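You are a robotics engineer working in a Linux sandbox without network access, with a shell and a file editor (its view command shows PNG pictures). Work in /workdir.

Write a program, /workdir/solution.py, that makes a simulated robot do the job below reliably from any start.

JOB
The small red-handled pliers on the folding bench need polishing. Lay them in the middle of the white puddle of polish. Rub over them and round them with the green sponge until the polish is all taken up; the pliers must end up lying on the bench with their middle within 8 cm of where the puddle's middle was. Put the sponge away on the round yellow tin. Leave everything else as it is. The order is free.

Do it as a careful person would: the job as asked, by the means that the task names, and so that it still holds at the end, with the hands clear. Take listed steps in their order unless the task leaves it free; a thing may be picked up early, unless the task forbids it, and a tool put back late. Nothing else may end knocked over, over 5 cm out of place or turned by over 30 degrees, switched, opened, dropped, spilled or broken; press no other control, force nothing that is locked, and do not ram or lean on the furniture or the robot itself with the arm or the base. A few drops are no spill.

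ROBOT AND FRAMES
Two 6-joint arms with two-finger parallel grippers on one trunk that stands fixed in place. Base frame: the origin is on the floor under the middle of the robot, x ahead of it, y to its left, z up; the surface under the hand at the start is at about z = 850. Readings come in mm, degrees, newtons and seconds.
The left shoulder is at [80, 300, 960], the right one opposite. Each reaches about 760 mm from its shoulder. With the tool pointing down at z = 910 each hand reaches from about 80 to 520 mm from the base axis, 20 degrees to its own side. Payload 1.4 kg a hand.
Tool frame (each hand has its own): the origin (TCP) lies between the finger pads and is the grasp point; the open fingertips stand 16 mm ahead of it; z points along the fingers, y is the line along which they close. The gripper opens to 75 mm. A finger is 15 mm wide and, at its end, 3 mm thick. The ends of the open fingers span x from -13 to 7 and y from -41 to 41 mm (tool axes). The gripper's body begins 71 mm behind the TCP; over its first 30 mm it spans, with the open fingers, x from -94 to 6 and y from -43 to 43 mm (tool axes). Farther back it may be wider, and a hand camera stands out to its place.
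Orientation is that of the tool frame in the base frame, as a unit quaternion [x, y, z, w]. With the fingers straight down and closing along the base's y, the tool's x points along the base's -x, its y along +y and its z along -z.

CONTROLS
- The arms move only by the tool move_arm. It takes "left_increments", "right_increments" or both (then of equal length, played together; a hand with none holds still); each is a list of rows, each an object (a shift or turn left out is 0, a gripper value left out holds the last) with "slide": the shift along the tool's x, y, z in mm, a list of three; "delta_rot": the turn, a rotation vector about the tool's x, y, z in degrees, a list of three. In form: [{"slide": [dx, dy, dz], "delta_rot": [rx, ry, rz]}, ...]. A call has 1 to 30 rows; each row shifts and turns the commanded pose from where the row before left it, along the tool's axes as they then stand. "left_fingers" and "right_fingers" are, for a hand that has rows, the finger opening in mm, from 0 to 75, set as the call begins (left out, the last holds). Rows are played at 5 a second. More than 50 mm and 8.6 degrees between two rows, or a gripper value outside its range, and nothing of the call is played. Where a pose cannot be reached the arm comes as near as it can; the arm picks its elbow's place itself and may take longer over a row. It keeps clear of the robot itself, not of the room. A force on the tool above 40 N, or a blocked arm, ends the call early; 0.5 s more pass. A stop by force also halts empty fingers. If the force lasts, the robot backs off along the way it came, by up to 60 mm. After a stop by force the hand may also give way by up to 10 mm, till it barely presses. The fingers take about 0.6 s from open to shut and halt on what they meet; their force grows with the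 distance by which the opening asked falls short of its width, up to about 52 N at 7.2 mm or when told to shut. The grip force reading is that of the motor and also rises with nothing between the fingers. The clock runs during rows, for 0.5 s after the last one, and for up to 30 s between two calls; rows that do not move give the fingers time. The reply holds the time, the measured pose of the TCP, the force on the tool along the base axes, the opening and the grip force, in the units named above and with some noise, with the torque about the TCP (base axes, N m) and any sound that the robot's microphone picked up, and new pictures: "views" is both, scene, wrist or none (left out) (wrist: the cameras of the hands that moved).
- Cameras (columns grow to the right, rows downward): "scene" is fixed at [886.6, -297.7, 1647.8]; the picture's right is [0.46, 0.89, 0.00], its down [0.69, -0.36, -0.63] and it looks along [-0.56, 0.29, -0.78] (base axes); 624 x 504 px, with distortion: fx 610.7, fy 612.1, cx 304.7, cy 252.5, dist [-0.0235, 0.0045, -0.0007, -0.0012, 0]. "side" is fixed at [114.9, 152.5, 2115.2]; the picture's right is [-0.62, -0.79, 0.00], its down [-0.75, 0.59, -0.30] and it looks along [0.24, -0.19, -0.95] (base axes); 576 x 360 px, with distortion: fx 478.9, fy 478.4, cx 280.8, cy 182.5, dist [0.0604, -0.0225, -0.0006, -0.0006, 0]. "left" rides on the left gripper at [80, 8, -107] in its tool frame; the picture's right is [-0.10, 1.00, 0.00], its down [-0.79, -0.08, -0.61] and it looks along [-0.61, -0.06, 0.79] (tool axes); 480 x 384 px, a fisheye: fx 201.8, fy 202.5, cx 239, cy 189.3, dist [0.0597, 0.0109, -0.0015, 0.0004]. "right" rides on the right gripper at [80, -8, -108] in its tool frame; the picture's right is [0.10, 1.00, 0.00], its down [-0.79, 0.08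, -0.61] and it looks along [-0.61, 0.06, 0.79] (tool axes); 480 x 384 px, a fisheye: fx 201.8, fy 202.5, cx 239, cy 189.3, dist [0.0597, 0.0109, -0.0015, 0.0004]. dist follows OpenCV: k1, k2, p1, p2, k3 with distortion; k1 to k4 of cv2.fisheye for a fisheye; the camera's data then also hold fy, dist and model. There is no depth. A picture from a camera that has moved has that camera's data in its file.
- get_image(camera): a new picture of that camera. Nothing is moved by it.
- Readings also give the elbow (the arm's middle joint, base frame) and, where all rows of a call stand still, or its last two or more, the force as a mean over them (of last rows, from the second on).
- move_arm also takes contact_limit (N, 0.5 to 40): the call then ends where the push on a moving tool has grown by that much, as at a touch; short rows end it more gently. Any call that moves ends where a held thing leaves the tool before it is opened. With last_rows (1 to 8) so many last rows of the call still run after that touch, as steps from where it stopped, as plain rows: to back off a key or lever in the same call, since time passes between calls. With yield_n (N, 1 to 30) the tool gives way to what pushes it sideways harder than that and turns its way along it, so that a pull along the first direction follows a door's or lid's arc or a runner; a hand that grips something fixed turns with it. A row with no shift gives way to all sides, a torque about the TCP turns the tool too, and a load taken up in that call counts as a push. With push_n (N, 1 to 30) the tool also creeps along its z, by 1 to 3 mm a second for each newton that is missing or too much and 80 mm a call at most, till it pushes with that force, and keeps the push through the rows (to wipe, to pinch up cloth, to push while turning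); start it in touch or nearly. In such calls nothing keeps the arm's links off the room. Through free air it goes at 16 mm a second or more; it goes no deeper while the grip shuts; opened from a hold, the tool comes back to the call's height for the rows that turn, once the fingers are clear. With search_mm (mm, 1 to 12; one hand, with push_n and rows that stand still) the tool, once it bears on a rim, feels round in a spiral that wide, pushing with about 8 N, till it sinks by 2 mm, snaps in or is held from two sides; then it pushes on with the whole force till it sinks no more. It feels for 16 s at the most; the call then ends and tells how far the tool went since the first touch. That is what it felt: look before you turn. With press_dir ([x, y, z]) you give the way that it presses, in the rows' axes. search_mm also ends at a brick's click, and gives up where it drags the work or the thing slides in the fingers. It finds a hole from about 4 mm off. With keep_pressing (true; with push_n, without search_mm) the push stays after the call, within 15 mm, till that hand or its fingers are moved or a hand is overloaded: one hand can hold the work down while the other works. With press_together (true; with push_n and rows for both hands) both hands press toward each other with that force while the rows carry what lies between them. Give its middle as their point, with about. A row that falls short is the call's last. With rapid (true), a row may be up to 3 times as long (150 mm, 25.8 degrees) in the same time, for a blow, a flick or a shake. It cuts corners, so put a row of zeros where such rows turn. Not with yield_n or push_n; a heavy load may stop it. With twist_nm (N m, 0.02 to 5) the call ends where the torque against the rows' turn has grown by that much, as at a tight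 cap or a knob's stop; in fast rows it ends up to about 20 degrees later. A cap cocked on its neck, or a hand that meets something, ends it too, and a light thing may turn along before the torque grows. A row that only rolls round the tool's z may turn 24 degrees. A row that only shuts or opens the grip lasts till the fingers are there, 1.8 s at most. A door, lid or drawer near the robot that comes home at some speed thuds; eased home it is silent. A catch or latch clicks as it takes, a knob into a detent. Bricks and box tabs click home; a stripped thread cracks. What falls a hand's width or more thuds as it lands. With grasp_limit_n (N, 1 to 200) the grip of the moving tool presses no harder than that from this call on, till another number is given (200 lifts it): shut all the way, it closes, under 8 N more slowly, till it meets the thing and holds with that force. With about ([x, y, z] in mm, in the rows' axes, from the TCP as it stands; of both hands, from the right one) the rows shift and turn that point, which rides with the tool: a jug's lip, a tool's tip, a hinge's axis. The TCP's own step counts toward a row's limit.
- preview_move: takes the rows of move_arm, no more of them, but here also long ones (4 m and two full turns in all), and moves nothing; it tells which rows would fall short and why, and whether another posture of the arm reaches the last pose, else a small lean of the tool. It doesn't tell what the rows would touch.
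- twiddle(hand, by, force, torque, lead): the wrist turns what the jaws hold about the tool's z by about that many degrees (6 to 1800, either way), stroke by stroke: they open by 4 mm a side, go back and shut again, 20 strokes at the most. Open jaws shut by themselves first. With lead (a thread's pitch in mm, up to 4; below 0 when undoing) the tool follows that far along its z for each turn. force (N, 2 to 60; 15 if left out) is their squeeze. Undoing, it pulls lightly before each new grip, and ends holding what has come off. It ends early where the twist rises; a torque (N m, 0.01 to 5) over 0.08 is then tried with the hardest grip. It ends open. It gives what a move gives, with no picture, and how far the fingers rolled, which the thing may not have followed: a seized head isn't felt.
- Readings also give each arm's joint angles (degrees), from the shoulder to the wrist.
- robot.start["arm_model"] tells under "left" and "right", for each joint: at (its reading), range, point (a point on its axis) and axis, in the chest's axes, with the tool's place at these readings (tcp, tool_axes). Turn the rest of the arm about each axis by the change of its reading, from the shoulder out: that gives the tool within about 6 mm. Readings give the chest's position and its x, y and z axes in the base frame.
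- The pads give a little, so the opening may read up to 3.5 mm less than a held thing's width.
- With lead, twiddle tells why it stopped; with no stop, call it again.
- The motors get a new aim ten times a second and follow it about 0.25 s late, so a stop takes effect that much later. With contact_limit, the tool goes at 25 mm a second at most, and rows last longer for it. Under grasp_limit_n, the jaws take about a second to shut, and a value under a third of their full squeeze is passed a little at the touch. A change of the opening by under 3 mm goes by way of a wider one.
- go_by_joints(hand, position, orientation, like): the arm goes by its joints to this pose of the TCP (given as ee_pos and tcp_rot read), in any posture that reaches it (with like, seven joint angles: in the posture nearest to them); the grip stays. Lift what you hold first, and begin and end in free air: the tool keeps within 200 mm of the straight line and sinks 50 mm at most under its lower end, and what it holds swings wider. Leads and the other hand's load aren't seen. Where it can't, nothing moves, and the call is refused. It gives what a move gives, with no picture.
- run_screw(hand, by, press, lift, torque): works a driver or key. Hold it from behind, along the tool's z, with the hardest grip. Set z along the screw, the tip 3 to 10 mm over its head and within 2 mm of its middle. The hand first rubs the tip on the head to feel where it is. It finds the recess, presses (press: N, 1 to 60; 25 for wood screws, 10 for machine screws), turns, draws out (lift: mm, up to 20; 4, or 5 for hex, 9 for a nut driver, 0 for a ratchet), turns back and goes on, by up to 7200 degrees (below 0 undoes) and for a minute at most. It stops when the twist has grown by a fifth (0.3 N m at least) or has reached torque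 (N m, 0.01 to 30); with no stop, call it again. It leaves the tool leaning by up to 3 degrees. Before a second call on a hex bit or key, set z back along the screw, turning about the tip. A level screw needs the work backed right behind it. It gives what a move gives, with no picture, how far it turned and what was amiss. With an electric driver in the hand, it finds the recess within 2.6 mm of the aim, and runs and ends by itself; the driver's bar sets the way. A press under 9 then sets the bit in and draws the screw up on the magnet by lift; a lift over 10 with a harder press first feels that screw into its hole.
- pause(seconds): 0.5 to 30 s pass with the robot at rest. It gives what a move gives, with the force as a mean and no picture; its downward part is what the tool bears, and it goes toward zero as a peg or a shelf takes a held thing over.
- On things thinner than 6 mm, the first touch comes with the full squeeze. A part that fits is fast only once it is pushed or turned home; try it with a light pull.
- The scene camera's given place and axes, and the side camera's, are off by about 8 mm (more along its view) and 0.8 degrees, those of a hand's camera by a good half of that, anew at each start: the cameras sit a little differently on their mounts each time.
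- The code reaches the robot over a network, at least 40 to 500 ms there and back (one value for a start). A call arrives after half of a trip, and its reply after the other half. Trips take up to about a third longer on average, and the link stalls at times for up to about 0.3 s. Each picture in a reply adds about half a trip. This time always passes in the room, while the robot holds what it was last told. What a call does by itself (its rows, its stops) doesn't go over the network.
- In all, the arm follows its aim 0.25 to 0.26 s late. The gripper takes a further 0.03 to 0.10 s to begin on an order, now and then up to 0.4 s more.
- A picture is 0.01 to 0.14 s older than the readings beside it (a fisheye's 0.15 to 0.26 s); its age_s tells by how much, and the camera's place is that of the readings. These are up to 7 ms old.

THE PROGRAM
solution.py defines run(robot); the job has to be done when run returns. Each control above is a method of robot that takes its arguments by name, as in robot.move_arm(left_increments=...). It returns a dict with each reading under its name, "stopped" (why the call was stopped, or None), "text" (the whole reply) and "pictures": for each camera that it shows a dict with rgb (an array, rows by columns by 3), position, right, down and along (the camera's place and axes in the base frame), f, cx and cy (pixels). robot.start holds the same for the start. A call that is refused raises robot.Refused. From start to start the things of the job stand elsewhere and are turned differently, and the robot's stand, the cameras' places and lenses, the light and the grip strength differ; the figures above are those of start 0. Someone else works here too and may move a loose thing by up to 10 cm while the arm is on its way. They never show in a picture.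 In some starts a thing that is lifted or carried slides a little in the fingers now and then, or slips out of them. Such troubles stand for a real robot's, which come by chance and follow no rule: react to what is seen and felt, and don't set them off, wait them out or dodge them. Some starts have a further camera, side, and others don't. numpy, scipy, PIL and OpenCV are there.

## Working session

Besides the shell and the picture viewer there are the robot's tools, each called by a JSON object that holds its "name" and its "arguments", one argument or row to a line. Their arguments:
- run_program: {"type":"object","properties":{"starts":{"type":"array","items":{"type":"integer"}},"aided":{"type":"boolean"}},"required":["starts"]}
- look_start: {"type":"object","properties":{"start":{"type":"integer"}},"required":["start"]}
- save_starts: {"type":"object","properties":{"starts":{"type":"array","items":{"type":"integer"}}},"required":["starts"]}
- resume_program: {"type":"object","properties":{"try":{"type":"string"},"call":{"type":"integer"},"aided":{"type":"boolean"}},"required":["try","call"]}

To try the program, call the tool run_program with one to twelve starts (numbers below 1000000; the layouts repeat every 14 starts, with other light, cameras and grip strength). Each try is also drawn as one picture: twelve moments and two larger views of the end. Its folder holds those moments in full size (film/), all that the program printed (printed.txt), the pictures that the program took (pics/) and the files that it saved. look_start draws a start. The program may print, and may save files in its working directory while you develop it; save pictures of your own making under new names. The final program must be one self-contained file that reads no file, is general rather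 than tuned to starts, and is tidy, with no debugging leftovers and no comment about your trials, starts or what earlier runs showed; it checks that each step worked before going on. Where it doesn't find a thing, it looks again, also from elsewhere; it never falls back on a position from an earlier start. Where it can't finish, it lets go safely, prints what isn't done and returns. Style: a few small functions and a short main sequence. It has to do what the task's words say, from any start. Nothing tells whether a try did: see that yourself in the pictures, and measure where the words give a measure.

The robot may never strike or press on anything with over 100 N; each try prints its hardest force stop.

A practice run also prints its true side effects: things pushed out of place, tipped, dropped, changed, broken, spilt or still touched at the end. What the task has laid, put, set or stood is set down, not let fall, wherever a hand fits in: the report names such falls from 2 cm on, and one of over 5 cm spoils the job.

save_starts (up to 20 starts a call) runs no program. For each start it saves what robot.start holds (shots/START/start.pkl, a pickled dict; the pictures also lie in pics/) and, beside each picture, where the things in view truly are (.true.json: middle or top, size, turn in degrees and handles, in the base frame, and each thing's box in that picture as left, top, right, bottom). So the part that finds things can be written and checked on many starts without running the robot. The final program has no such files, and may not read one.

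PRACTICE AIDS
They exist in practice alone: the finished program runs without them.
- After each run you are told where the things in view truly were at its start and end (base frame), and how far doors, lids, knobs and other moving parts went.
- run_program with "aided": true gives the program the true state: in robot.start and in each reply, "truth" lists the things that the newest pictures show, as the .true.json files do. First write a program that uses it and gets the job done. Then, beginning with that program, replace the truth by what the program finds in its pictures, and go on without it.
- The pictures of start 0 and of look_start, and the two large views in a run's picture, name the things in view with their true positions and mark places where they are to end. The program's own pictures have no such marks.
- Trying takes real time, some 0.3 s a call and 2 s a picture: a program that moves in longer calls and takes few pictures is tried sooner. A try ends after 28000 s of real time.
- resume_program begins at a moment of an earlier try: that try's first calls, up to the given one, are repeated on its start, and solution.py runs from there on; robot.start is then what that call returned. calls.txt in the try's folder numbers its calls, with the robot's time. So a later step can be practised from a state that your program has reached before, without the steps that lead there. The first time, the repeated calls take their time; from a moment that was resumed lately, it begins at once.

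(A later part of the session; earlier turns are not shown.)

View /workdir/my/a.png

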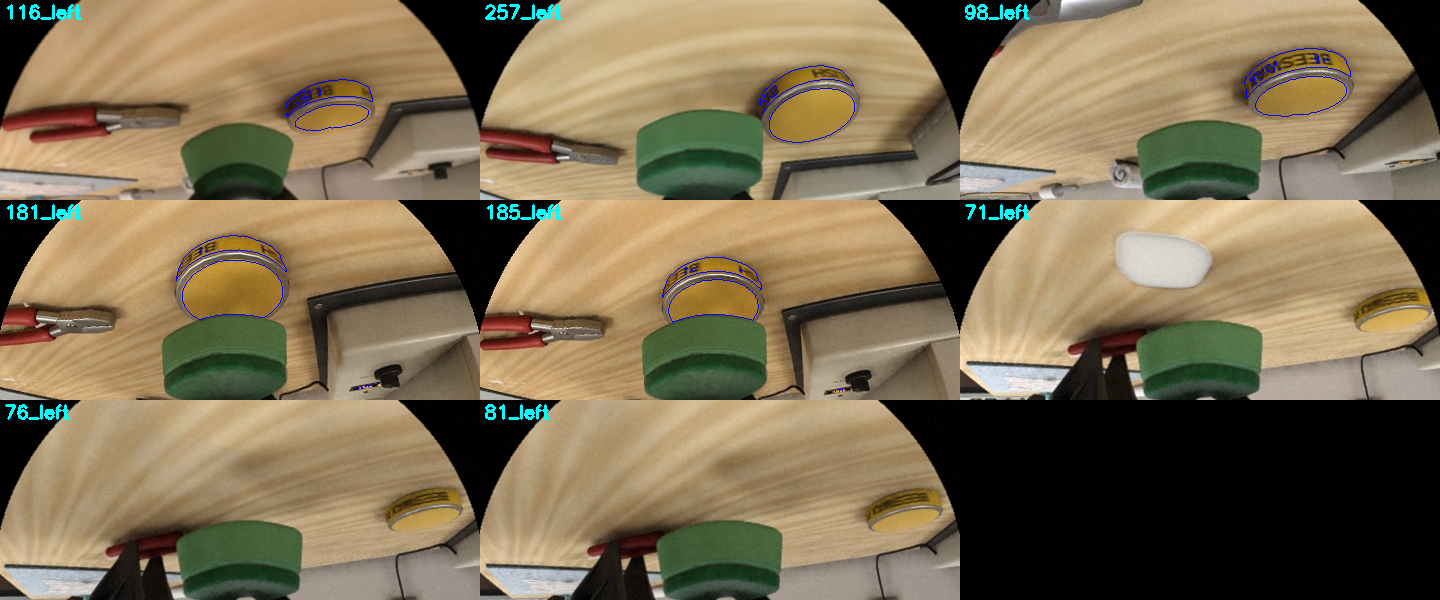

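```bash
cd /workdir/dev; ls; cat mk.sh; cat src/a_head.py; cat src/b_see.py
```

```text
base.py
ed.py
exp1.py
exp2.py
exp3.py
exp4.py
lg.sh
lib.py
lib2.py
logger.py
mk.sh
ov.py
pics.py
sheet.py
src
t_lvl.py
t_reach.py
t_see.py
t_sp.py
tr.py
vis.py
x_probe.py
#!/bin/bash
cd /workdir/dev; if [ "$1" = final ]; then cat src/*.py > ../solution.py; else cat src/*.py logger.py $1 > ../solution.py; fi; python3 -m py_compile ../solution.py
"""Lay the pliers in the polish, rub it up with the sponge, put the sponge on the tin.

The fixed cameras find the things roughly; each hand aims by its own camera. One hand
steadies the pliers by their handles while the other rubs. Units: mm, degrees, newtons.
"""
from itertools import product
from typing import NamedTuple

import cv2
import numpy as np
from scipy import ndimage as ndi
from scipy.optimize import least_squares, minimize
from scipy.spatial.transform import Rotation as Rot

BENCH = 850.0
SPONGE_SIZE = (96.0, 66.0, 32.0)
TIN_RADIUS, TIN_HEIGHT = 40.0, 18.0
PLIERS_HEIGHT = 16.0
FINGERTIPS = np.array([[7.0, -39.0, 14.5], [7.0, 39.0, 14.5]])  # open, in the tool frame
WOOD = np.array([210.0, 170.0, 120.0])  # pictures are balanced to give the bench this colour
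CELL = 2.0  # side of a cell of the plan view
GRID = np.stack(np.meshgrid(np.arange(260, 820, CELL), np.arange(-500, 500, CELL), indexing="ij"), -1)
UP = np.array([0.0, 0.0, 1.0])
STILL = {"slide": [0, 0, 0]}


class Failed(Exception):
    """A step did not work."""


# ---------------------------------------------------------------- geometry

def at(point, z):
    return np.array([point[0], point[1], z])


def heading(yaw):
    return np.array([np.cos(np.radians(yaw)), np.sin(np.radians(yaw)), 0.0])


def bearing(vector):
    return np.degrees(np.arctan2(vector[1], vector[0]))


def wrap(angle, period=360.0):
    return (angle + period / 2) % period - period / 2


def apart(a, b):
    return np.linalg.norm(np.asarray(a)[..., :2] - np.asarray(b)[..., :2], axis=-1)


def attitude(yaw, pitch, lean):
    """Tool axes: from straight down, the fingers pitch forward toward yaw and lean to its left."""
    return Rot.from_euler("ZXY", [yaw, lean, 180 - pitch], degrees=True).as_matrix()


def raised(pose, by):
    return pose + [0, 0, by, 0, 0, 0]


class Grip(NamedTuple):
    """How a hand takes a thing: the TCP behind and above its middle, and the hand's angles to it."""
    back: float
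    above: float
    turn: float
    pitch: float
    lean: float = 0.0

    def pose(self, middle, yaw):
        """The hand's pose (x, y, z, yaw, pitch, lean) when the thing lies so."""
        return np.r_[middle - self.back * heading(yaw) + self.above * UP, yaw + self.turn, self.pitch, self.lean]


# ---------------------------------------------------------------- seeing

def project(pic, points):
    """Pixels at which points of the base frame show in a picture."""
    d, k = points - pic["position"], pic["dist"]
    x, y, z = d @ pic["right"], d @ pic["down"], d @ pic["along"]
    if pic["model"] == "fisheye":
        r = np.hypot(x, y) + 1e-9
        t = np.arctan2(r, z)
        s = t * np.polyval([*k[3::-1], 1], t * t) / r
        u, v = x * s, y * s
    else:
        x, y = x / np.maximum(z, 1), y / np.maximum(z, 1)
        r2 = np.minimum(x * x + y * y, 1.5)
        s = np.polyval([k[4], k[1], k[0], 1], r2)
        u = x * s + 2 * k[2] * x * y + k[3] * (r2 + 2 * x * x)
        v = y * s + 2 * k[3] * x * y + k[2] * (r2 + 2 * y * y)
    return np.stack([pic["f"] * u + pic["cx"], pic["fy"] * v + pic["cy"]], -1)


def rays(pic, pixels):
    """Directions in the base frame along which pixels look."""
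    lens = np.array([[pic["f"], 0, pic["cx"]], [0, pic["fy"], pic["cy"]], [0, 0, 1]])
    undo = cv2.fisheye.undistortPoints if pic["model"] == "fisheye" else cv2.undistortPoints
    n = undo(np.array(pixels, float).reshape(-1, 1, 2), lens, np.array(pic["dist"], float))[:, 0]
    d = n[:, :1] * pic["right"] + n[:, 1:] * pic["down"] + pic["along"]
    return d / np.linalg.norm(d, axis=1, keepdims=True)


def sample(plane, points):
    """Values of a plan-view array at points of the bench."""
    cells = (np.asarray(points)[..., :2] - GRID[0, 0]) / CELL
    return ndi.map_coordinates(plane, np.moveaxis(np.atleast_2d(cells), -1, 0), output=float, order=1)


def blobs(mask, least):
    """The connected parts of a mask that have at least so many cells."""
    labels, _ = ndi.label(mask)
    return [labels == i for i, n in enumerate(np.bincount(labels.ravel())) if i and n >= least]


def grown(mask, by):
    return ndi.distance_transform_edt(~mask) * CELL <= by if mask.any() else mask


def is_green(rgb):
    r, g, b = np.moveaxis(rgb, -1, 0)
    return (g > 1.06 * r + 3) & (g > 1.15 * b + 3)


def is_yellow(rgb):
    r, g, b = np.moveaxis(rgb, -1, 0)
    return (b < 0.58 * g) & (g > 0.75 * r) & (g < r)


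def is_amber(rgb):
    r, g, b = np.moveaxis(rgb, -1, 0)
    return (b < 0.5 * g) & (g > 0.62 * r) & (g < 0.9 * r) & (r > 80)


class PlanView:
    """A picture redrawn from above at a height over the bench, and sorted by colour."""

    def __init__(self, pic, height=0.0):
        points = np.dstack([GRID, np.full(GRID.shape[:2], BENCH + height)])
        uv = project(pic, points).astype(np.float32)
        self.seen = ((uv > 1) & (uv < np.array(pic["rgb"].shape[1::-1]) - 2)).all(-1)
        self.seen = ndi.binary_erosion(self.seen, iterations=5)
        if pic["model"] == "fisheye":
            self.seen &= apart(uv, [pic["cx"], pic["cy"]]) < 1.18 * pic["f"]
            self.seen &= apart(GRID, pic["position"]) < 4 * (pic["position"][2] - BENCH)
        rgb = cv2.remap(pic["rgb"], uv, None, cv2.INTER_LINEAR, borderMode=cv2.BORDER_REPLICATE)
        rgb = cv2.GaussianBlur(rgb.astype(np.float32), (0, 0), 0.6) + 1
        warm = self.seen & (rgb[..., 0] > 1.15 * rgb[..., 2]) & (rgb[..., 1] > np.maximum(1.1 * rgb[..., 2], 60))
        self.gain = WOOD / np.median(rgb[warm], axis=0) if warm.sum() > 200 else np.ones(3)
        rgb = rgb * self.gain
        r, g, b = np.moveaxis(rgb, -1, 0)
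        self.light = np.log(g / WOOD[1])
        self.pale = np.log(b / r * WOOD[0] / WOOD[2])  # 0 on wood, above on white, below on yellow
        self.red = self.seen & (r > 1.8 * g) & (r > 50) & (g < 1.7 * b)
        self.green = self.seen & is_green(rgb)
        self.wood = self.seen & (abs(self.pale + 0.15) < 0.45) & (self.light > -1) & (abs(r / g - 1.3) < 0.25)

    def above_bench(self, plane):
        """A plane of the view less what the bare bench round each cell has."""
        coarse = np.where(self.wood, plane, np.nan)[::4, ::4]
        if np.isnan(coarse).all():
            return plane
        nearest = ndi.distance_transform_edt(np.isnan(coarse), return_distances=False, return_indices=True)
        return plane - cv2.resize(ndi.median_filter(coarse[tuple(nearest)], 15), plane.shape[::-1])


def find_puddle(pic):
    """Middle of the solid, sharp-edged white patch that has bare bench all round."""
    view = PlanView(pic)
    pale, light = view.above_bench(view.pale), view.above_bench(view.light)
    best, middle = 0.1, None
    for level in (0.12, 0.18, 0.26, 0.36):
        white = ndi.binary_opening(view.seen & (pale > level) & (light > -0.35), iterations=3)
        for blob in blobs(white, 900 / CELL ** 2):
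            if blob.sum() > 6000 / CELL ** 2 or ndi.distance_transform_edt(blob).max() * CELL < 15:
                continue
            ring = grown(blob, 10) & ~grown(blob, 4)
            score = np.percentile(pale[blob], 30) - np.percentile(pale[ring], 70) - 0.5 * light[blob].std()
            if score > best and view.wood[ring].mean() > 0.8 and np.percentile(light[ring], 20) > -0.3:
                best, middle = score, at(GRID[blob].mean(0), BENCH)
    return middle


def find_polish(pic, area):
    """Places within an area of the plan view where there is polish on the bench."""
    view = PlanView(pic)
    pale, light = view.above_bench(view.pale), view.above_bench(view.light)
    return GRID[ndi.binary_opening(area & view.seen & ~grown(view.green, 6) & (pale > 0.16) & (light > -0.4))]


def find_tin(pic):
    """Middle of the lid: an even yellow disc of the tin's size inside a metal rim."""
    view = PlanView(pic, TIN_HEIGHT)
    cells = np.moveaxis(np.indices(GRID.shape[:2])[::-1], 0, -1).astype(np.float32)

    def ring(plane, radius):
        shifts = [np.float32(radius / CELL * heading(a)[:2]) for a in range(0, 360, 15)]
        return np.array([cv2.remap(np.float32(plane), cells + s, None, cv2.INTER_LINEAR) for s in shifts])

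    rim, lid = TIN_RADIUS - 1.5, TIN_RADIUS - 9
    pale, light = ring(view.pale, lid), ring(view.light, lid)
    step = ring(view.pale, rim) - pale + 0.5 * abs(ring(view.light, rim) - light)
    step *= ring(view.seen & ~view.red & ~view.green, lid) * (pale < 0.2) * (light > -0.7)
    score = np.percentile(step, 30, axis=0) * (view.pale < 0.2) * (view.light > -0.7)
    score -= np.median(abs(pale - view.pale), axis=0)
    peak = GRID[np.unravel_index(score.argmax(), score.shape)]
    if score.max() < 0.14:
        return None
    return at(GRID[(score > 0.8 * score.max()) & (apart(GRID, peak) < 12)].mean(0), BENCH + TIN_HEIGHT)


def pliers_shape(spread):
    """Points on the handles, just off them, and on the head; x runs from the middle to the jaws."""
    x = np.linspace(-80, 12, 13)
    line = x + 1j * np.interp(x, [-86, -50, -20, 0, 15], [20.5, 21, 19, 16.5, 14.5])
    ends, out = line[[0, -1] * 4], np.array([-1, 1] * 4)
    on = np.r_[line + 3j, line - 3j, ends + 2 * out]
    off = np.r_[line + 11j, line[:-3] - 11j, ends + 10 * out]
    on, off = (45 + (p - 45) * np.exp(-0.5j * np.radians(spread)) for p in (on, off))
    head = np.arange(38, 80, 8) + 5j
    return [np.r_[p, p.conj()] for p in (on, off, head)]


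def find_pliers(pic):
    """Middle of the pliers, the way their jaws point, and how far the handles are spread."""
    height = PLIERS_HEIGHT / 2
    view = PlanView(pic, height)
    metal = view.seen & ~view.red & ((view.pale > 0.25) | (view.light < -0.6))
    # How red or metallic each cell is; where the camera sees nothing, about what the pliers would give.
    planes = [ndi.gaussian_filter(np.where(view.seen, mask, unseen), 1.5)
              for mask, unseen in ((view.red, 0.75), (view.red, 0.15), (metal, 0.6))]
    foot, camera_height = complex(*pic["position"][:2]), pic["position"][2] - BENCH - height

    def misfit(x):
        """For a middle, yaw and spread, and the height and slope that a misread camera pose lends them."""
        middle, shares = complex(*x[:2]), []
        for plane, part in zip(planes, pliers_shape(abs(x[3]))):
            reach = middle + part * np.exp(1j * np.radians(x[2])) - foot
            rise = x[4] + np.radians(x[5]) * (abs(reach) - abs(middle - foot))
            shown = foot + reach * camera_height / (camera_height - rise)
            shares.append(sample(plane, np.c_[shown.real, shown.imag]).mean())
        return np.dot(shares, (-1, 1, -0.3)) + (x[4] / 150) ** 2 + (x[5] / 60) ** 2

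    def refined(x, step):
        options = {"initial_simplex": np.vstack([x, x + step * np.eye(6)]), "xatol": 0.1, "fatol": 1e-3}
        return minimize(misfit, x, method="Nelder-Mead", options=options).x

    fits = []
    for blob in blobs(grown(ndi.binary_opening(view.red), 20), 1000):
        cells = GRID[blob & view.red]
        for half in (0, 180) if len(cells) * CELL ** 2 > 1000 else ():
            guesses = [[*(cells.mean(0) + 33 * heading(yaw)[:2]), yaw, spread, 0, 0]
                       for yaw in range(half, half + 180, 10) for spread in (0, 20, 40)]
            fits.append(refined(refined(np.array(min(guesses, key=misfit)), 6), 4))
    best = min(fits, key=misfit, default=None)
    if best is None or misfit(best) > -0.55:
        return None
    return at(best, BENCH + height + best[4]), wrap(best[2]), abs(best[3])


def sponge_shape():
    """Points round the rounded corners of the sponge, about its middle."""
    half = np.array(SPONGE_SIZE) / 2
    corner = [at(half - 6, 0) + (6 - inset) * heading(a) + (half[2] - 2 + inset) * UP
              for a in (0, 30, 60, 90) for inset in (0, 2)]
    return np.vstack([np.array(corner) * signs for signs in product((-1, 1), repeat=3)])


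def fit_solid(pic, outline, shape, height):
    """Fit a convex shape with its middle at about a height to the rays of an outline: middle, yaw, two tilts."""
    axis = outline.mean(0) / np.linalg.norm(outline.mean(0))
    across = np.cross(axis, pic["down"]) / np.linalg.norm(np.cross(axis, pic["down"]))
    ways = np.array([heading(a)[:2] @ [across, np.cross(axis, across)] for a in range(0, 360, 5)])

    def extent(d):
        return pic["f"] * (d @ ways.T / (d @ axis)[:, None]).max(0)

    def misfit(x):
        points = Rot.from_euler("zxy", x[3:], degrees=True).apply(shape) + x[:3]
        return np.r_[(extent(points - pic["position"]) - seen) / 2, (x[2] - height) / leeway, x[4:] / leeway]

    seen, leeway = extent(outline) + 0.9, 4.5 if pic["model"] == "fisheye" else 0.5
    middle = pic["position"] + axis * (height - pic["position"][2]) / min(axis[2], -0.05)
    return min((least_squares(misfit, [*middle, yaw, 0, 0], loss="soft_l1", max_nfev=25)
                for yaw in (0, 60, 120)), key=lambda fit: fit.cost)


def find_solid(pic, colours, shape, height):
    """Middle, yaw and tilt of the patch of one of the colours whose outline fits a shape best."""
    rgb = cv2.GaussianBlur(pic["rgb"].astype(np.float32), (0, 0), 0.7) * PlanView(pic).gain
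    best, found = 2.0 if pic["model"] == "fisheye" else 6.0, None
    masks = (ndi.binary_closing(ndi.binary_opening(has_colour(rgb)), iterations=5) for has_colour in colours)
    for blob in (blob for mask in masks for blob in sorted(blobs(mask, 150), key=np.sum)[-3:]):
        outline = max(cv2.findContours(np.uint8(blob), cv2.RETR_EXTERNAL, cv2.CHAIN_APPROX_NONE)[0], key=len)
        fit = fit_solid(pic, rays(pic, outline), shape, BENCH + height)
        error = 2 * np.sqrt(np.mean(fit.fun ** 2)) * np.linalg.norm(fit.x[:3] - pic["position"]) / pic["f"]
        if error < best and (fit.x[:2] > GRID[0, 0]).all() and (fit.x[:2] < GRID[-1, -1]).all():
            best, found = error, (fit.x[:3], fit.x[3], Rot.from_euler("xy", fit.x[4:], degrees=True).as_matrix())
    return found


def find_sponge(pic, rest=0.0):
    """Middle, yaw and tilt of the sponge lying at a height over the bench. After use it can look yellow."""
    return find_solid(pic, (is_green, is_yellow), sponge_shape(), rest + SPONGE_SIZE[2] / 2)


def find_tin_closely(pic):
    """Middle of the lid, from the outline of the whole tin as a hand's camera sees it."""
    shape = [at((TIN_RADIUS - 1.5) * heading(a), z) for a in range(0, 360, 10) for z in (-TIN_HEIGHT, -1)]
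    found = find_solid(pic, (is_amber,), shape, TIN_HEIGHT)
    return None if found is None else found[0]
```

```bash
cd /workdir/dev; cat src/c_hand.py
```

```text
def find_fingertips(brightness, expected):
    """Pixels of the two dark fingertips near where they are expected."""
    tips = []
    for u, v in expected.round().astype(int):
        patch = cv2.resize(np.float32(brightness[v - 25:v + 35, u - 25:u + 25]), None, fx=4, fy=4)
        dark, light = np.percentile(patch, [4, 70])
        finger = max(blobs(patch <= 0.6 * dark + 0.4 * light, 1), key=lambda blob: blob[-1].sum())
        rows, columns = np.nonzero(finger)
        tips.append([u - 25.4 + columns[rows < rows.min() + 12].mean() / 4, v - 25.4 + rows.min() / 4])
    return np.array(tips)


# ---------------------------------------------------------------- moving

class Arm:
    """Joint angles for a pose of the tool. A pose is x, y, z, yaw, pitch, lean."""

    def __init__(self, start, side):
        model, chest = start["arm_model"][side], np.array(start["chest axes"])
        points = np.array(model["point"]) @ chest + start["chest position"]
        axes, tool = np.array(model["axis"]) @ chest, (np.array(model["tool_axes"]) @ chest).T
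        tcp = np.array(model["tcp"]) @ chest + start["chest position"]
        wrist = points[6] + axes[6] * ((points[5] - points[6]) @ axes[6])
        self.base = at(points[0], points[1, 2])
        self.wrist = tool.T @ (wrist - tcp)
        self.links = np.linalg.norm(np.diff([self.base, *points[[1, 3, 4]], wrist], axis=0), axis=1)
        self.senses = np.round([axes[0, 2], 1, 0, 1, 1, axes[5, 0], axes[6, 2]])
        self.limits = np.array(model["range"]).T - model["at"] + self.angles(tcp, tool)
        self.limits[:, 2] = -180, 180  # this joint is not built in
        self.limits[0, 3] = 8  # the elbow stays a little bent

    def angles(self, tcp, tool):
        offset, upper, fore, hand = self.links
        wrist = tcp + tool @ self.wrist - self.base
        out, side, along = heading(bearing(wrist)), heading(bearing(wrist) + 90), tool[:, 2]
        dip = np.arctan2(along @ out, along[2]) % (2 * np.pi)
        r, h = wrist @ out - offset - hand * np.sin(dip), wrist[2] - hand * np.cos(dip)
        elbow = np.arccos(np.clip((r * r + h * h - upper ** 2 - fore ** 2) / (2 * upper * fore), -1, 1))
        shoulder = np.arctan2(r, h) - np.arctan2(fore * np.sin(elbow), upper + fore * np.cos(elbow))
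        elbow -= max(0.0, np.hypot(r, h) - upper - fore) / 100  # below zero: out of reach by so much
        roll = bearing(np.cross(side, along) @ tool)
        pitches = np.degrees([shoulder, 0, elbow, dip - shoulder - elbow, np.arcsin(along @ side)])
        return self.senses * [bearing(wrist), *pitches, roll]

    def ease(self, pose):
        """Degrees left to the nearest joint limit; below zero the pose cannot be reached."""
        angles = self.angles(np.array(pose[:3]), attitude(*pose[3:]))
        return min((angles - self.limits[0]).min(), (self.limits[1] - angles).min())

    def outward(self, point):
        return bearing(np.array(point[:2]) - self.base[:2])

    def within_reach(self, pose):
        """The pose, drawn in toward the shoulder as far as it takes to reach it."""
        back = np.r_[heading(self.outward(pose)), 0, 0, 0]
        return next((p for p in pose - np.outer(np.arange(0, 100, 2), back) if self.ease(p) >= 0), pose)


class Hand(Arm):
    """One arm with its gripper and camera. aim is the pose commanded, tcp the place reached."""

    def __init__(self, robot, side):
        super().__init__(robot.start, side)
        self.robot, self.side = robot, side
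        self.read(robot.start)
        self.trim = np.eye(3)  # makes up for how the hand droops and twists unread
        self.rest_aim()
        self.holds = None
        self.brightest = robot.start["pictures"][side]["rgb"].max(-1)
        self.camera_offset = np.zeros(3)

    def read(self, reply):
        self.tcp = np.array(reply[self.side + "_ee_pos"])
        self.tool = Rot.from_quat(reply[self.side + "_tcp_rot"]).as_matrix()
        self.width = reply[self.side + "_gripper_width"]
        self.squeeze = reply[self.side + "_grip_force"]

    def rest_aim(self):
        """Take the measured pose as the commanded one, as the robot does after a stop."""
        yaw, lean, pitch = Rot.from_matrix(self.tool @ self.trim.T).as_euler("ZXY", degrees=True)
        self.aim = np.r_[self.tcp, yaw, wrap(180 - pitch), lean]
        self.sent = self.tcp, self.tool

    def rows_to(self, pose, speed):
        """Rows for a straight way to a pose, with the wrist turning the way that it can."""
        start, end = (np.r_[p[:3], self.outward(p) + wrap(p[3] - self.outward(p)), p[4:]] for p in (self.aim, pose))
        length = max(np.linalg.norm((end - start)[:3]) / (speed / 5), np.linalg.norm((end - start)[3:]) / 6)
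        rows = []
        for step in np.linspace(start, end, int(length) + 2)[1:]:
            self.aim = self.within_reach(step)
            goal = attitude(*self.aim[3:]) @ self.trim
            shift, turn = self.aim[:3] - self.sent[0], Rot.from_matrix(self.sent[1].T @ goal).as_rotvec(degrees=True)
            parts = int(max(np.linalg.norm(shift) / 48, np.linalg.norm(turn) / 8)) + 1
            for _ in range(parts):
                place, tool = self.sent
                rows.append({"slide": (shift @ tool / parts).tolist(), "delta_rot": (turn / parts).tolist()})
                self.sent = place + shift / parts, tool @ Rot.from_rotvec(turn / parts, degrees=True).as_matrix()
        return rows

    def play(self, rows, **options):
        for i in range(0, len(rows), 30):
            reply = self.robot.move_arm(**{self.side + "_increments": rows[i:i + 30]}, **options)
            self.read(reply)
            if reply["stopped"]:
                self.rest_aim()
                return reply["stopped"]
        return None

    def move(self, *poses, speed=150):
        """Go through the poses; fail if the way is blocked or the held thing is lost."""
        for _ in range(4):
            stopped = self.play([row for pose in poses for row in self.rows_to(pose, speed)] + [STILL])
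            if self.holds and not self.feels():
                lost, self.holds = self.holds, None
                raise Failed(f"the {lost} slipped out of the {self.side} hand")
            if not stopped:
                return
            if "left the tool" not in stopped:
                break
        raise Failed(f"the {self.side} hand was {stopped}")

    def settle(self, pose, within=2.0, speed=150):
        """Go to a pose and make up for what the soft joints fall short of it."""
        pose = self.within_reach(pose)
        self.move(pose, speed=speed)
        for _ in range(3):
            if np.linalg.norm((pose[:3] - self.tcp) * [1, 1, 0.5]) > within:
                self.shift(0.8 * (pose[:3] - self.tcp))

    def shift(self, by, speed=50):
        self.move(self.aim + [*by, 0, 0, 0], speed=speed)

    def rise(self, z, *then):
        """Go straight up to at least a height, and on through further poses."""
        up = [np.r_[self.tcp[:2], z, self.aim[3:]]] if self.aim[2] < z else []
        self.move(*up, *then, speed=150 if then else 80)

    def touch_down(self, point, press=10):
        """Come down over the point where the TCP should stop, and aim so far below it."""
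        self.shift(point + 7 * UP - self.tcp)
        self.shift(point - press * UP - self.tcp)

    def fingers(self, width):
        for _ in range(3):
            if not self.play([STILL] * 4, grasp_limit_n=40, **{self.side + "_fingers": width}):
                break

    def feels(self):
        return self.width > 12 and self.squeeze > 5

    def look(self):
        """A picture from the hand's camera, whose place is corrected by where it shows the fingertips."""
        reply = self.robot.move_arm(**{self.side + "_increments": [STILL]}, views="wrist")
        self.read(reply)
        pic = reply["pictures"][self.side]
        if self.width > 73.5:
            self.brightest = np.maximum(self.brightest, pic["rgb"].max(-1))
            tips = find_fingertips(self.brightest, project(pic, self.tcp + FINGERTIPS @ self.tool.T))
            fit = least_squares(lambda offset: (project(pic, self.tcp + (FINGERTIPS - offset) @ self.tool.T) - tips).ravel(), np.zeros(3))
            if abs(fit.fun).max() < 1.5 and np.linalg.norm(fit.x) < 20:
                self.camera_offset = fit.x
        droop = self.tool @ self.trim.T @ self.tool.T
        position = self.tcp + droop @ (pic["position"] + self.tool @ self.camera_offset - self.tcp)
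        return dict(pic, position=position, **{axis: droop @ pic[axis] for axis in ("right", "down", "along")})
```

```bash
cd /workdir/dev; cat src/d_job.py
```

```text
# ---------------------------------------------------------------- the job

TRAVEL = BENCH + 115  # an empty hand passes over everything near at this height
CARRY = 42  # the sponge passes over the pliers and the tin with its underside this high
STEADYING = Grip(back=48, above=7, turn=0, pitch=35)  # far back on the handles, out of the sponge's way
# Places by the puddle: along the laid pliers toward their jaws, and across them away from the sponge's arm.
SPONGE_WAITS = (10, -140)
PLIERS_WAIT = (-70, 108)
WIPE = np.array([(0, 0), (-45, 0), (45, 0), (45, 18), (-45, 18), (-45, -28), (45, -28), (0, 0)])


class Job:
    def __init__(self, robot):
        self.robot = robot
        self.rubber, self.holder = Hand(robot, "left"), Hand(robot, "right")
        self.cameras = {name: np.zeros(3) for name in ("scene", "side") if name in robot.start["pictures"]}

    # ------------------------------------------------------------ looking

    def picture(self, camera):
        pic = self.robot.get_image(camera=camera)["pictures"][camera]
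        return dict(pic, position=pic["position"] + self.cameras[camera])

    def park(self, hand):
        pose = np.r_[at(hand.base, TRAVEL + 20) + [220, 0, 0], 0, 10, 0]
        if not np.allclose(hand.aim, pose):
            hand.rise(TRAVEL, pose)

    def hover(self, hand, pose, within=2.0):
        """Bring an empty hand to a pose, passing over the things on the way."""
        if apart(hand.aim, pose) > 70 or abs(wrap(hand.aim[3] - pose[3])) > 30:
            hand.rise(TRAVEL, raised(pose, max(0, TRAVEL - pose[2])))
        hand.settle(pose, within, speed=100)

    def locate(self, find, name):
        """Find a thing with the fixed cameras or else, from above the bench, with a free hand's."""
        for camera in self.cameras:
            if (found := find(self.picture(camera))) is not None:
                return found
        for hand in (h for h in (self.holder, self.rubber) if not h.holds):
            inward = -np.sign(hand.base[1])
            for turn, out in ((20, 400), (40, 470), (0, 470), (20, 520)):
                place = at(hand.base, TRAVEL + 20) + out * heading(inward * turn)
                hand.rise(TRAVEL, np.r_[place, inward * turn, 25, 0])
                if (found := find(hand.look())) is not None:
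                    break
            self.park(hand)
            if found is not None:
                return found
        raise Failed(f"the {name} cannot be seen")

    def survey(self):
        """Find the puddle closely, set the fixed cameras right by it, and note where the bench is clear."""
        self.park(self.holder)
        self.park(self.rubber)
        self.puddle = self.locate(find_puddle, "puddle")
        pics = {camera: self.picture(camera) for camera in self.cameras}
        pliers, yaw, _ = self.locate(find_pliers, "pliers")
        sponge = self.locate(find_sponge, "sponge")[0]
        if (pliers[1] - sponge[1]) * self.holder.base[1] < 0:
            self.holder, self.rubber = self.rubber, self.holder
        wood = np.any([PlanView(pic).wood for pic in pics.values()], axis=0)
        self.edge = GRID[np.argmax(wood[:, 150:350].mean(1) > 0.6), 0, 0]
        clear = wood | (GRID[..., 0] < self.edge + 25) | (apart(GRID, sponge) < 85) | (apart(GRID, self.puddle) < 60)
        for along in (-60, 0, 60):
            clear |= apart(GRID, pliers + along * heading(yaw)) < 60
        self.room = ndi.distance_transform_edt(~ndi.binary_opening(~clear, iterations=5)) * CELL
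        for height in (80, 50):
            self.hover(self.holder, np.r_[self.puddle + height * UP, self.holder.outward(self.puddle), 28, 0], 10)
            if (found := find_puddle(self.holder.look())) is not None:
                self.puddle = found
        for camera, pic in pics.items():
            if (shown := find_puddle(pic)) is not None and apart(shown, self.puddle) < 60:
                self.cameras[camera] += self.puddle - shown
        self.rub_yaw = self.rubber.outward(self.puddle)
        self.lay_yaw = self.rub_yaw - 90 * np.sign(self.holder.base[1])

    def spot(self, along, across):
        return self.puddle + along * heading(self.lay_yaw) + across * heading(self.rub_yaw)

    # ------------------------------------------------------------ the pliers

    def plan_pliers(self, middle, yaw, spread):
        """A grip on the pliers and where to lay them: in the puddle, or first where they can be taken better."""
        hand = self.holder
        goals = [(0, at(self.puddle, middle[2]), self.lay_yaw)]
        for swing, out, turn in product((-15, 0, 15), (390, 430), (-85, -70, 70, 85)):
            way = hand.outward(middle) + swing
            spot = at(hand.base + out * heading(way), middle[2])
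            body = spot + np.outer((-85, -40, 0, 40, 85), heading(way + turn))
            gap = min(sample(self.room, body).min(), body[:, 0].min() - self.edge, apart(body, self.puddle).min() - 50)
            goals.append((15 + 0.2 * max(0, 45 - gap) + 0.01 * apart(spot, middle), spot, way + turn))
        back = max(10 - spread, -20)  # spread handles are taken nearer the hinge
        grips = [Grip(back, 7, *angles) for angles in product((0, 180), (30, 20, 40, 10, 0), (0, 4, -4, 8, -8))]

        def cost(plan):
            grip, (extra, spot, spot_yaw) = plan
            ease = min(hand.ease(grip.pose(middle, yaw)), hand.ease(raised(grip.pose(spot, spot_yaw), 20)))
            return extra + 2 * abs(grip.lean) - min(ease, 15) - 10 * min(ease, 0)

        grip, (_, spot, spot_yaw) = min(product(grips, goals), key=cost)
        return grip, spot, spot_yaw

    def take_pliers(self, grip, middle, yaw):
        hand = self.holder
        for height in (70, 42, 42, 42):
            self.hover(hand, raised(grip.pose(middle, yaw), height), 8)
            found = find_pliers(hand.look())
            if found is None or abs(wrap(found[1] - yaw)) > 30 or apart(found[0], middle) > 60:
                raise Failed("the pliers are not where they were seen")
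            off = apart(found[0], middle)
            middle, yaw, _ = found
            if height < 50 and off < 12:
                break
        pose = grip.pose(middle, yaw)
        hand.settle(raised(pose, 27), 3, speed=80)
        hand.touch_down(pose[:3])
        hand.fingers(0)
        if not 25 < hand.width < 62:
            raise Failed("the fingers did not close on both handles")
        hand.holds, hand.grip = "pliers", grip._replace(above=hand.tcp[2] - middle[2])

    def carry_pliers(self, spot, yaw):
        hand = self.holder
        pose = hand.grip.pose(at(spot, BENCH + PLIERS_HEIGHT / 2), yaw)
        hand.rise(pose[2] + 45)
        hand.settle(raised(pose, 36), 15, speed=120)
        hand.touch_down(pose[:3], press=7)

    def let_go(self, hand):
        hand.holds = None
        hand.fingers(75)
        hand.rise(hand.tcp[2] + 65)

    def lay_pliers(self):
        """Lay the pliers in the middle of the puddle, unless they lie there, and tell how they lie."""
        hand = self.holder
        found = self.locate(find_pliers, "pliers")
        for _ in range(5):
            middle, yaw, spread = found
            if apart(middle, self.puddle) < 22 and abs(wrap(yaw - self.lay_yaw)) < 15 and spread < 5:
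                self.park(hand)
                return middle, yaw
            grip, spot, spot_yaw = self.plan_pliers(*found)
            self.take_pliers(grip, middle, yaw)
            self.carry_pliers(spot, spot_yaw)
            self.let_go(hand)
            if (found := find_pliers(hand.look())) is None:
                break
        raise Failed("the pliers do not lie in the puddle")

    # ------------------------------------------------------------ the sponge

    def plan_sponge(self, middle, yaw, tin):
        """A grip, and which way round, with which the sponge stays flat at the puddle and on the tin."""
        hand = self.rubber

        def cost(plan):
            grip, way = plan
            poses = (raised(grip.pose(middle, way), 30), grip.pose(at(self.puddle, middle[2]), self.rub_yaw),
                     grip.pose(at(tin, middle[2] + TIN_HEIGHT), hand.outward(tin)))
            eases = np.array([hand.ease(pose) for pose in poses])
            camera = poses[0][:3] - 135 * heading(way)
            gap = sample(self.room, camera)[0] if camera[0] > self.edge else np.inf
            return (0.4 * grip.pitch + 0.3 * grip.back + 0.3 * max(0, 40 - gap)
                    - np.minimum(eases, (12, 35, 25)).sum() - 10 * min(eases[0] - 3, 0))

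        grips = [Grip(back, 8, 0, pitch) for back, pitch in product((6, 14, 20), (35, 40, 45, 49))]
        return min(product(grips, (yaw, yaw + 180)), key=cost)

    def take_sponge(self):
        hand = self.rubber
        middle, yaw, _ = self.locate(find_sponge, "sponge")
        grip, yaw = self.plan_sponge(middle, yaw, self.locate(find_tin, "tin"))
        for height in (75, 33, 31, 31, 31):
            self.hover(hand, raised(grip.pose(middle, yaw), height), height / 10)
            found = find_sponge(hand.look())
            if found is None or apart(found[0], middle) > 70:
                raise Failed("the sponge is not where it was seen")
            middle, yaw = at(found[0], BENCH + SPONGE_SIZE[2] / 2), yaw + wrap(found[1] - yaw, 180)
            hand.trim = hand.trim @ hand.tool.T @ found[2] @ hand.tool
            if height < 50 and apart(grip.pose(middle, yaw), hand.tcp) < 5 and abs(wrap(yaw - hand.aim[3])) < 3:
                break
        pose = grip.pose(middle, yaw)
        for height in (24, 17, 8, 0):
            hand.shift(pose[:3] + height * UP - hand.tcp)
        hand.fingers(28)
        if not hand.feels():
            raise Failed("the fingers did not close on the sponge")
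        hand.holds, hand.grip = "sponge", grip
        self.draw_sponge_back()

    def sponge_over(self, place, height):
        """The rubbing hand's pose with the sponge's underside at a height over a place by the puddle."""
        return self.rubber.grip.pose(at(self.spot(*place), BENCH + height + SPONGE_SIZE[2] / 2), self.rub_yaw)

    def draw_sponge_back(self):
        pose = self.sponge_over(SPONGE_WAITS, CARRY)
        self.rubber.rise(pose[2] + 8, pose)

    def rub(self, path, height=0.0):
        """Press the sponge down at the first place of a path, draw it along the path and lift it."""
        hand = self.rubber
        hand.move(self.sponge_over(path[0], CARRY))
        hand.move(*(self.sponge_over(place, height - 18) for place in path),
                  self.sponge_over(path[-1], CARRY + 8), speed=60)

    # ------------------------------------------------------------ the steps

    def take_both(self):
        if not self.rubber.holds:
            self.take_sponge()
        if not self.holder.holds:
            self.take_pliers(STEADYING, *self.lay_pliers())

    def rub_pliers(self):
        self.take_both()
        self.rub([(30, 0), (72, 0)] * 2 + [(45, 0)], PLIERS_HEIGHT)
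        for across in (78, -78):
            self.rub([(55, across), (15, across), (55, across)])

    def polish_left(self):
        hand = self.rubber
        hand.move(self.sponge_over((0, 45), CARRY + 6))
        along, across = ((GRID - self.puddle[:2]) @ heading(yaw)[:2] for yaw in (self.lay_yaw, self.rub_yaw))
        cells = find_polish(hand.look(), (np.hypot(along, across) < 95) & (across < 65))
        return (cells - self.puddle[:2]) @ np.c_[heading(self.lay_yaw), heading(self.rub_yaw)][:2]

    def wipe_up(self):
        """Lay the pliers aside and wipe where they lay until no polish shows."""
        self.take_both()
        self.draw_sponge_back()
        self.carry_pliers(self.spot(*PLIERS_WAIT), self.lay_yaw)
        self.polish_left()
        middle = np.zeros(2)
        for round_ in range(6):
            self.rub(WIPE + middle)
            left = self.polish_left()
            if len(left):
                middle = np.clip(left.mean(0), (-25, -50), (25, 8))
            elif round_:
                break
        self.draw_sponge_back()
        for camera in self.cameras:
            self.picture(camera)
        self.carry_pliers(self.puddle, self.lay_yaw)
        self.rub([(30, 0), (72, 0), (30, 0)], PLIERS_HEIGHT)
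        self.stand_back()

    def put_sponge_away(self):
        hand = self.rubber
        if not hand.holds:
            self.take_sponge()
        tin = self.locate(find_tin, "tin")
        for _ in range(3):
            pose = hand.grip.pose(at(tin, BENCH + CARRY + 6 + SPONGE_SIZE[2] / 2), hand.outward(tin))
            hand.move(pose - np.r_[90 * heading(pose[3] + 90 * np.sign(hand.base[1])), 0, 0, 0])
            if (seen := find_tin(hand.look())) is None:
                break
            if apart(seen, tin) < 25:
                tin = (tin + seen) / 2
                break
            tin = seen
        pose = hand.within_reach(hand.grip.pose(tin + SPONGE_SIZE[2] / 2 * UP, hand.outward(tin)))
        hand.settle(raised(pose, CARRY - TIN_HEIGHT), 5)
        hand.touch_down(pose[:3], press=1)
        self.let_go(hand)
        find_sponge(hand.look(), TIN_HEIGHT)
        self.park(hand)
        if apart(self.locate(lambda pic: find_sponge(pic, TIN_HEIGHT), "sponge")[0], tin) > 28:
            raise Failed("the sponge does not lie on the tin")

    def check_pliers(self):
        if apart(self.locate(find_pliers, "pliers")[0], self.puddle) > 50:
            self.lay_pliers()

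    def stand_back(self):
        """Clear the place of work: the sponge stays in the hand, anything else is let go."""
        if self.rubber.holds:
            self.draw_sponge_back()
        for hand in (self.rubber, self.holder):
            if hand.holds != "sponge":
                self.retire(hand)

    def retire(self, hand):
        """Set down what the hand holds where it is, let go and park."""
        if hand.holds:
            half = (SPONGE_SIZE[2] if hand.holds == "sponge" else PLIERS_HEIGHT) / 2
            if (drop := hand.tcp[2] - (BENCH + half + hand.grip.above)) > 4:
                hand.shift(-(drop + 10) * UP)
        if hand.width < 73:
            self.let_go(hand)
        self.park(hand)

    def attempt(self, step, tries=4):
        """Carry out a step, beginning it anew with the place cleared whenever it goes wrong."""
        for again in range(tries):
            try:
                if again:
                    self.stand_back()
                step()
                return True
            except (Failed, self.robot.Refused) as trouble:
                print(f"Trouble: {trouble}.")
        return False


def run(robot):
    job = Job(robot)
    if not job.attempt(job.survey, 2):
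        print("Not done: nothing was moved, since the things were not found.")
        return
    for step, what in ((job.lay_pliers, "laying the pliers in the puddle"),
                       (job.rub_pliers, "rubbing over and round the pliers"),
                       (job.wipe_up, "taking up all the polish"),
                       (job.put_sponge_away, "putting the sponge on the tin"),
                       (job.check_pliers, "leaving the pliers where the puddle was")):
        if not job.attempt(step):
            print(f"Not done: {what}.")
    for hand in (job.rubber, job.holder):
        job.attempt(lambda: job.retire(hand))
```

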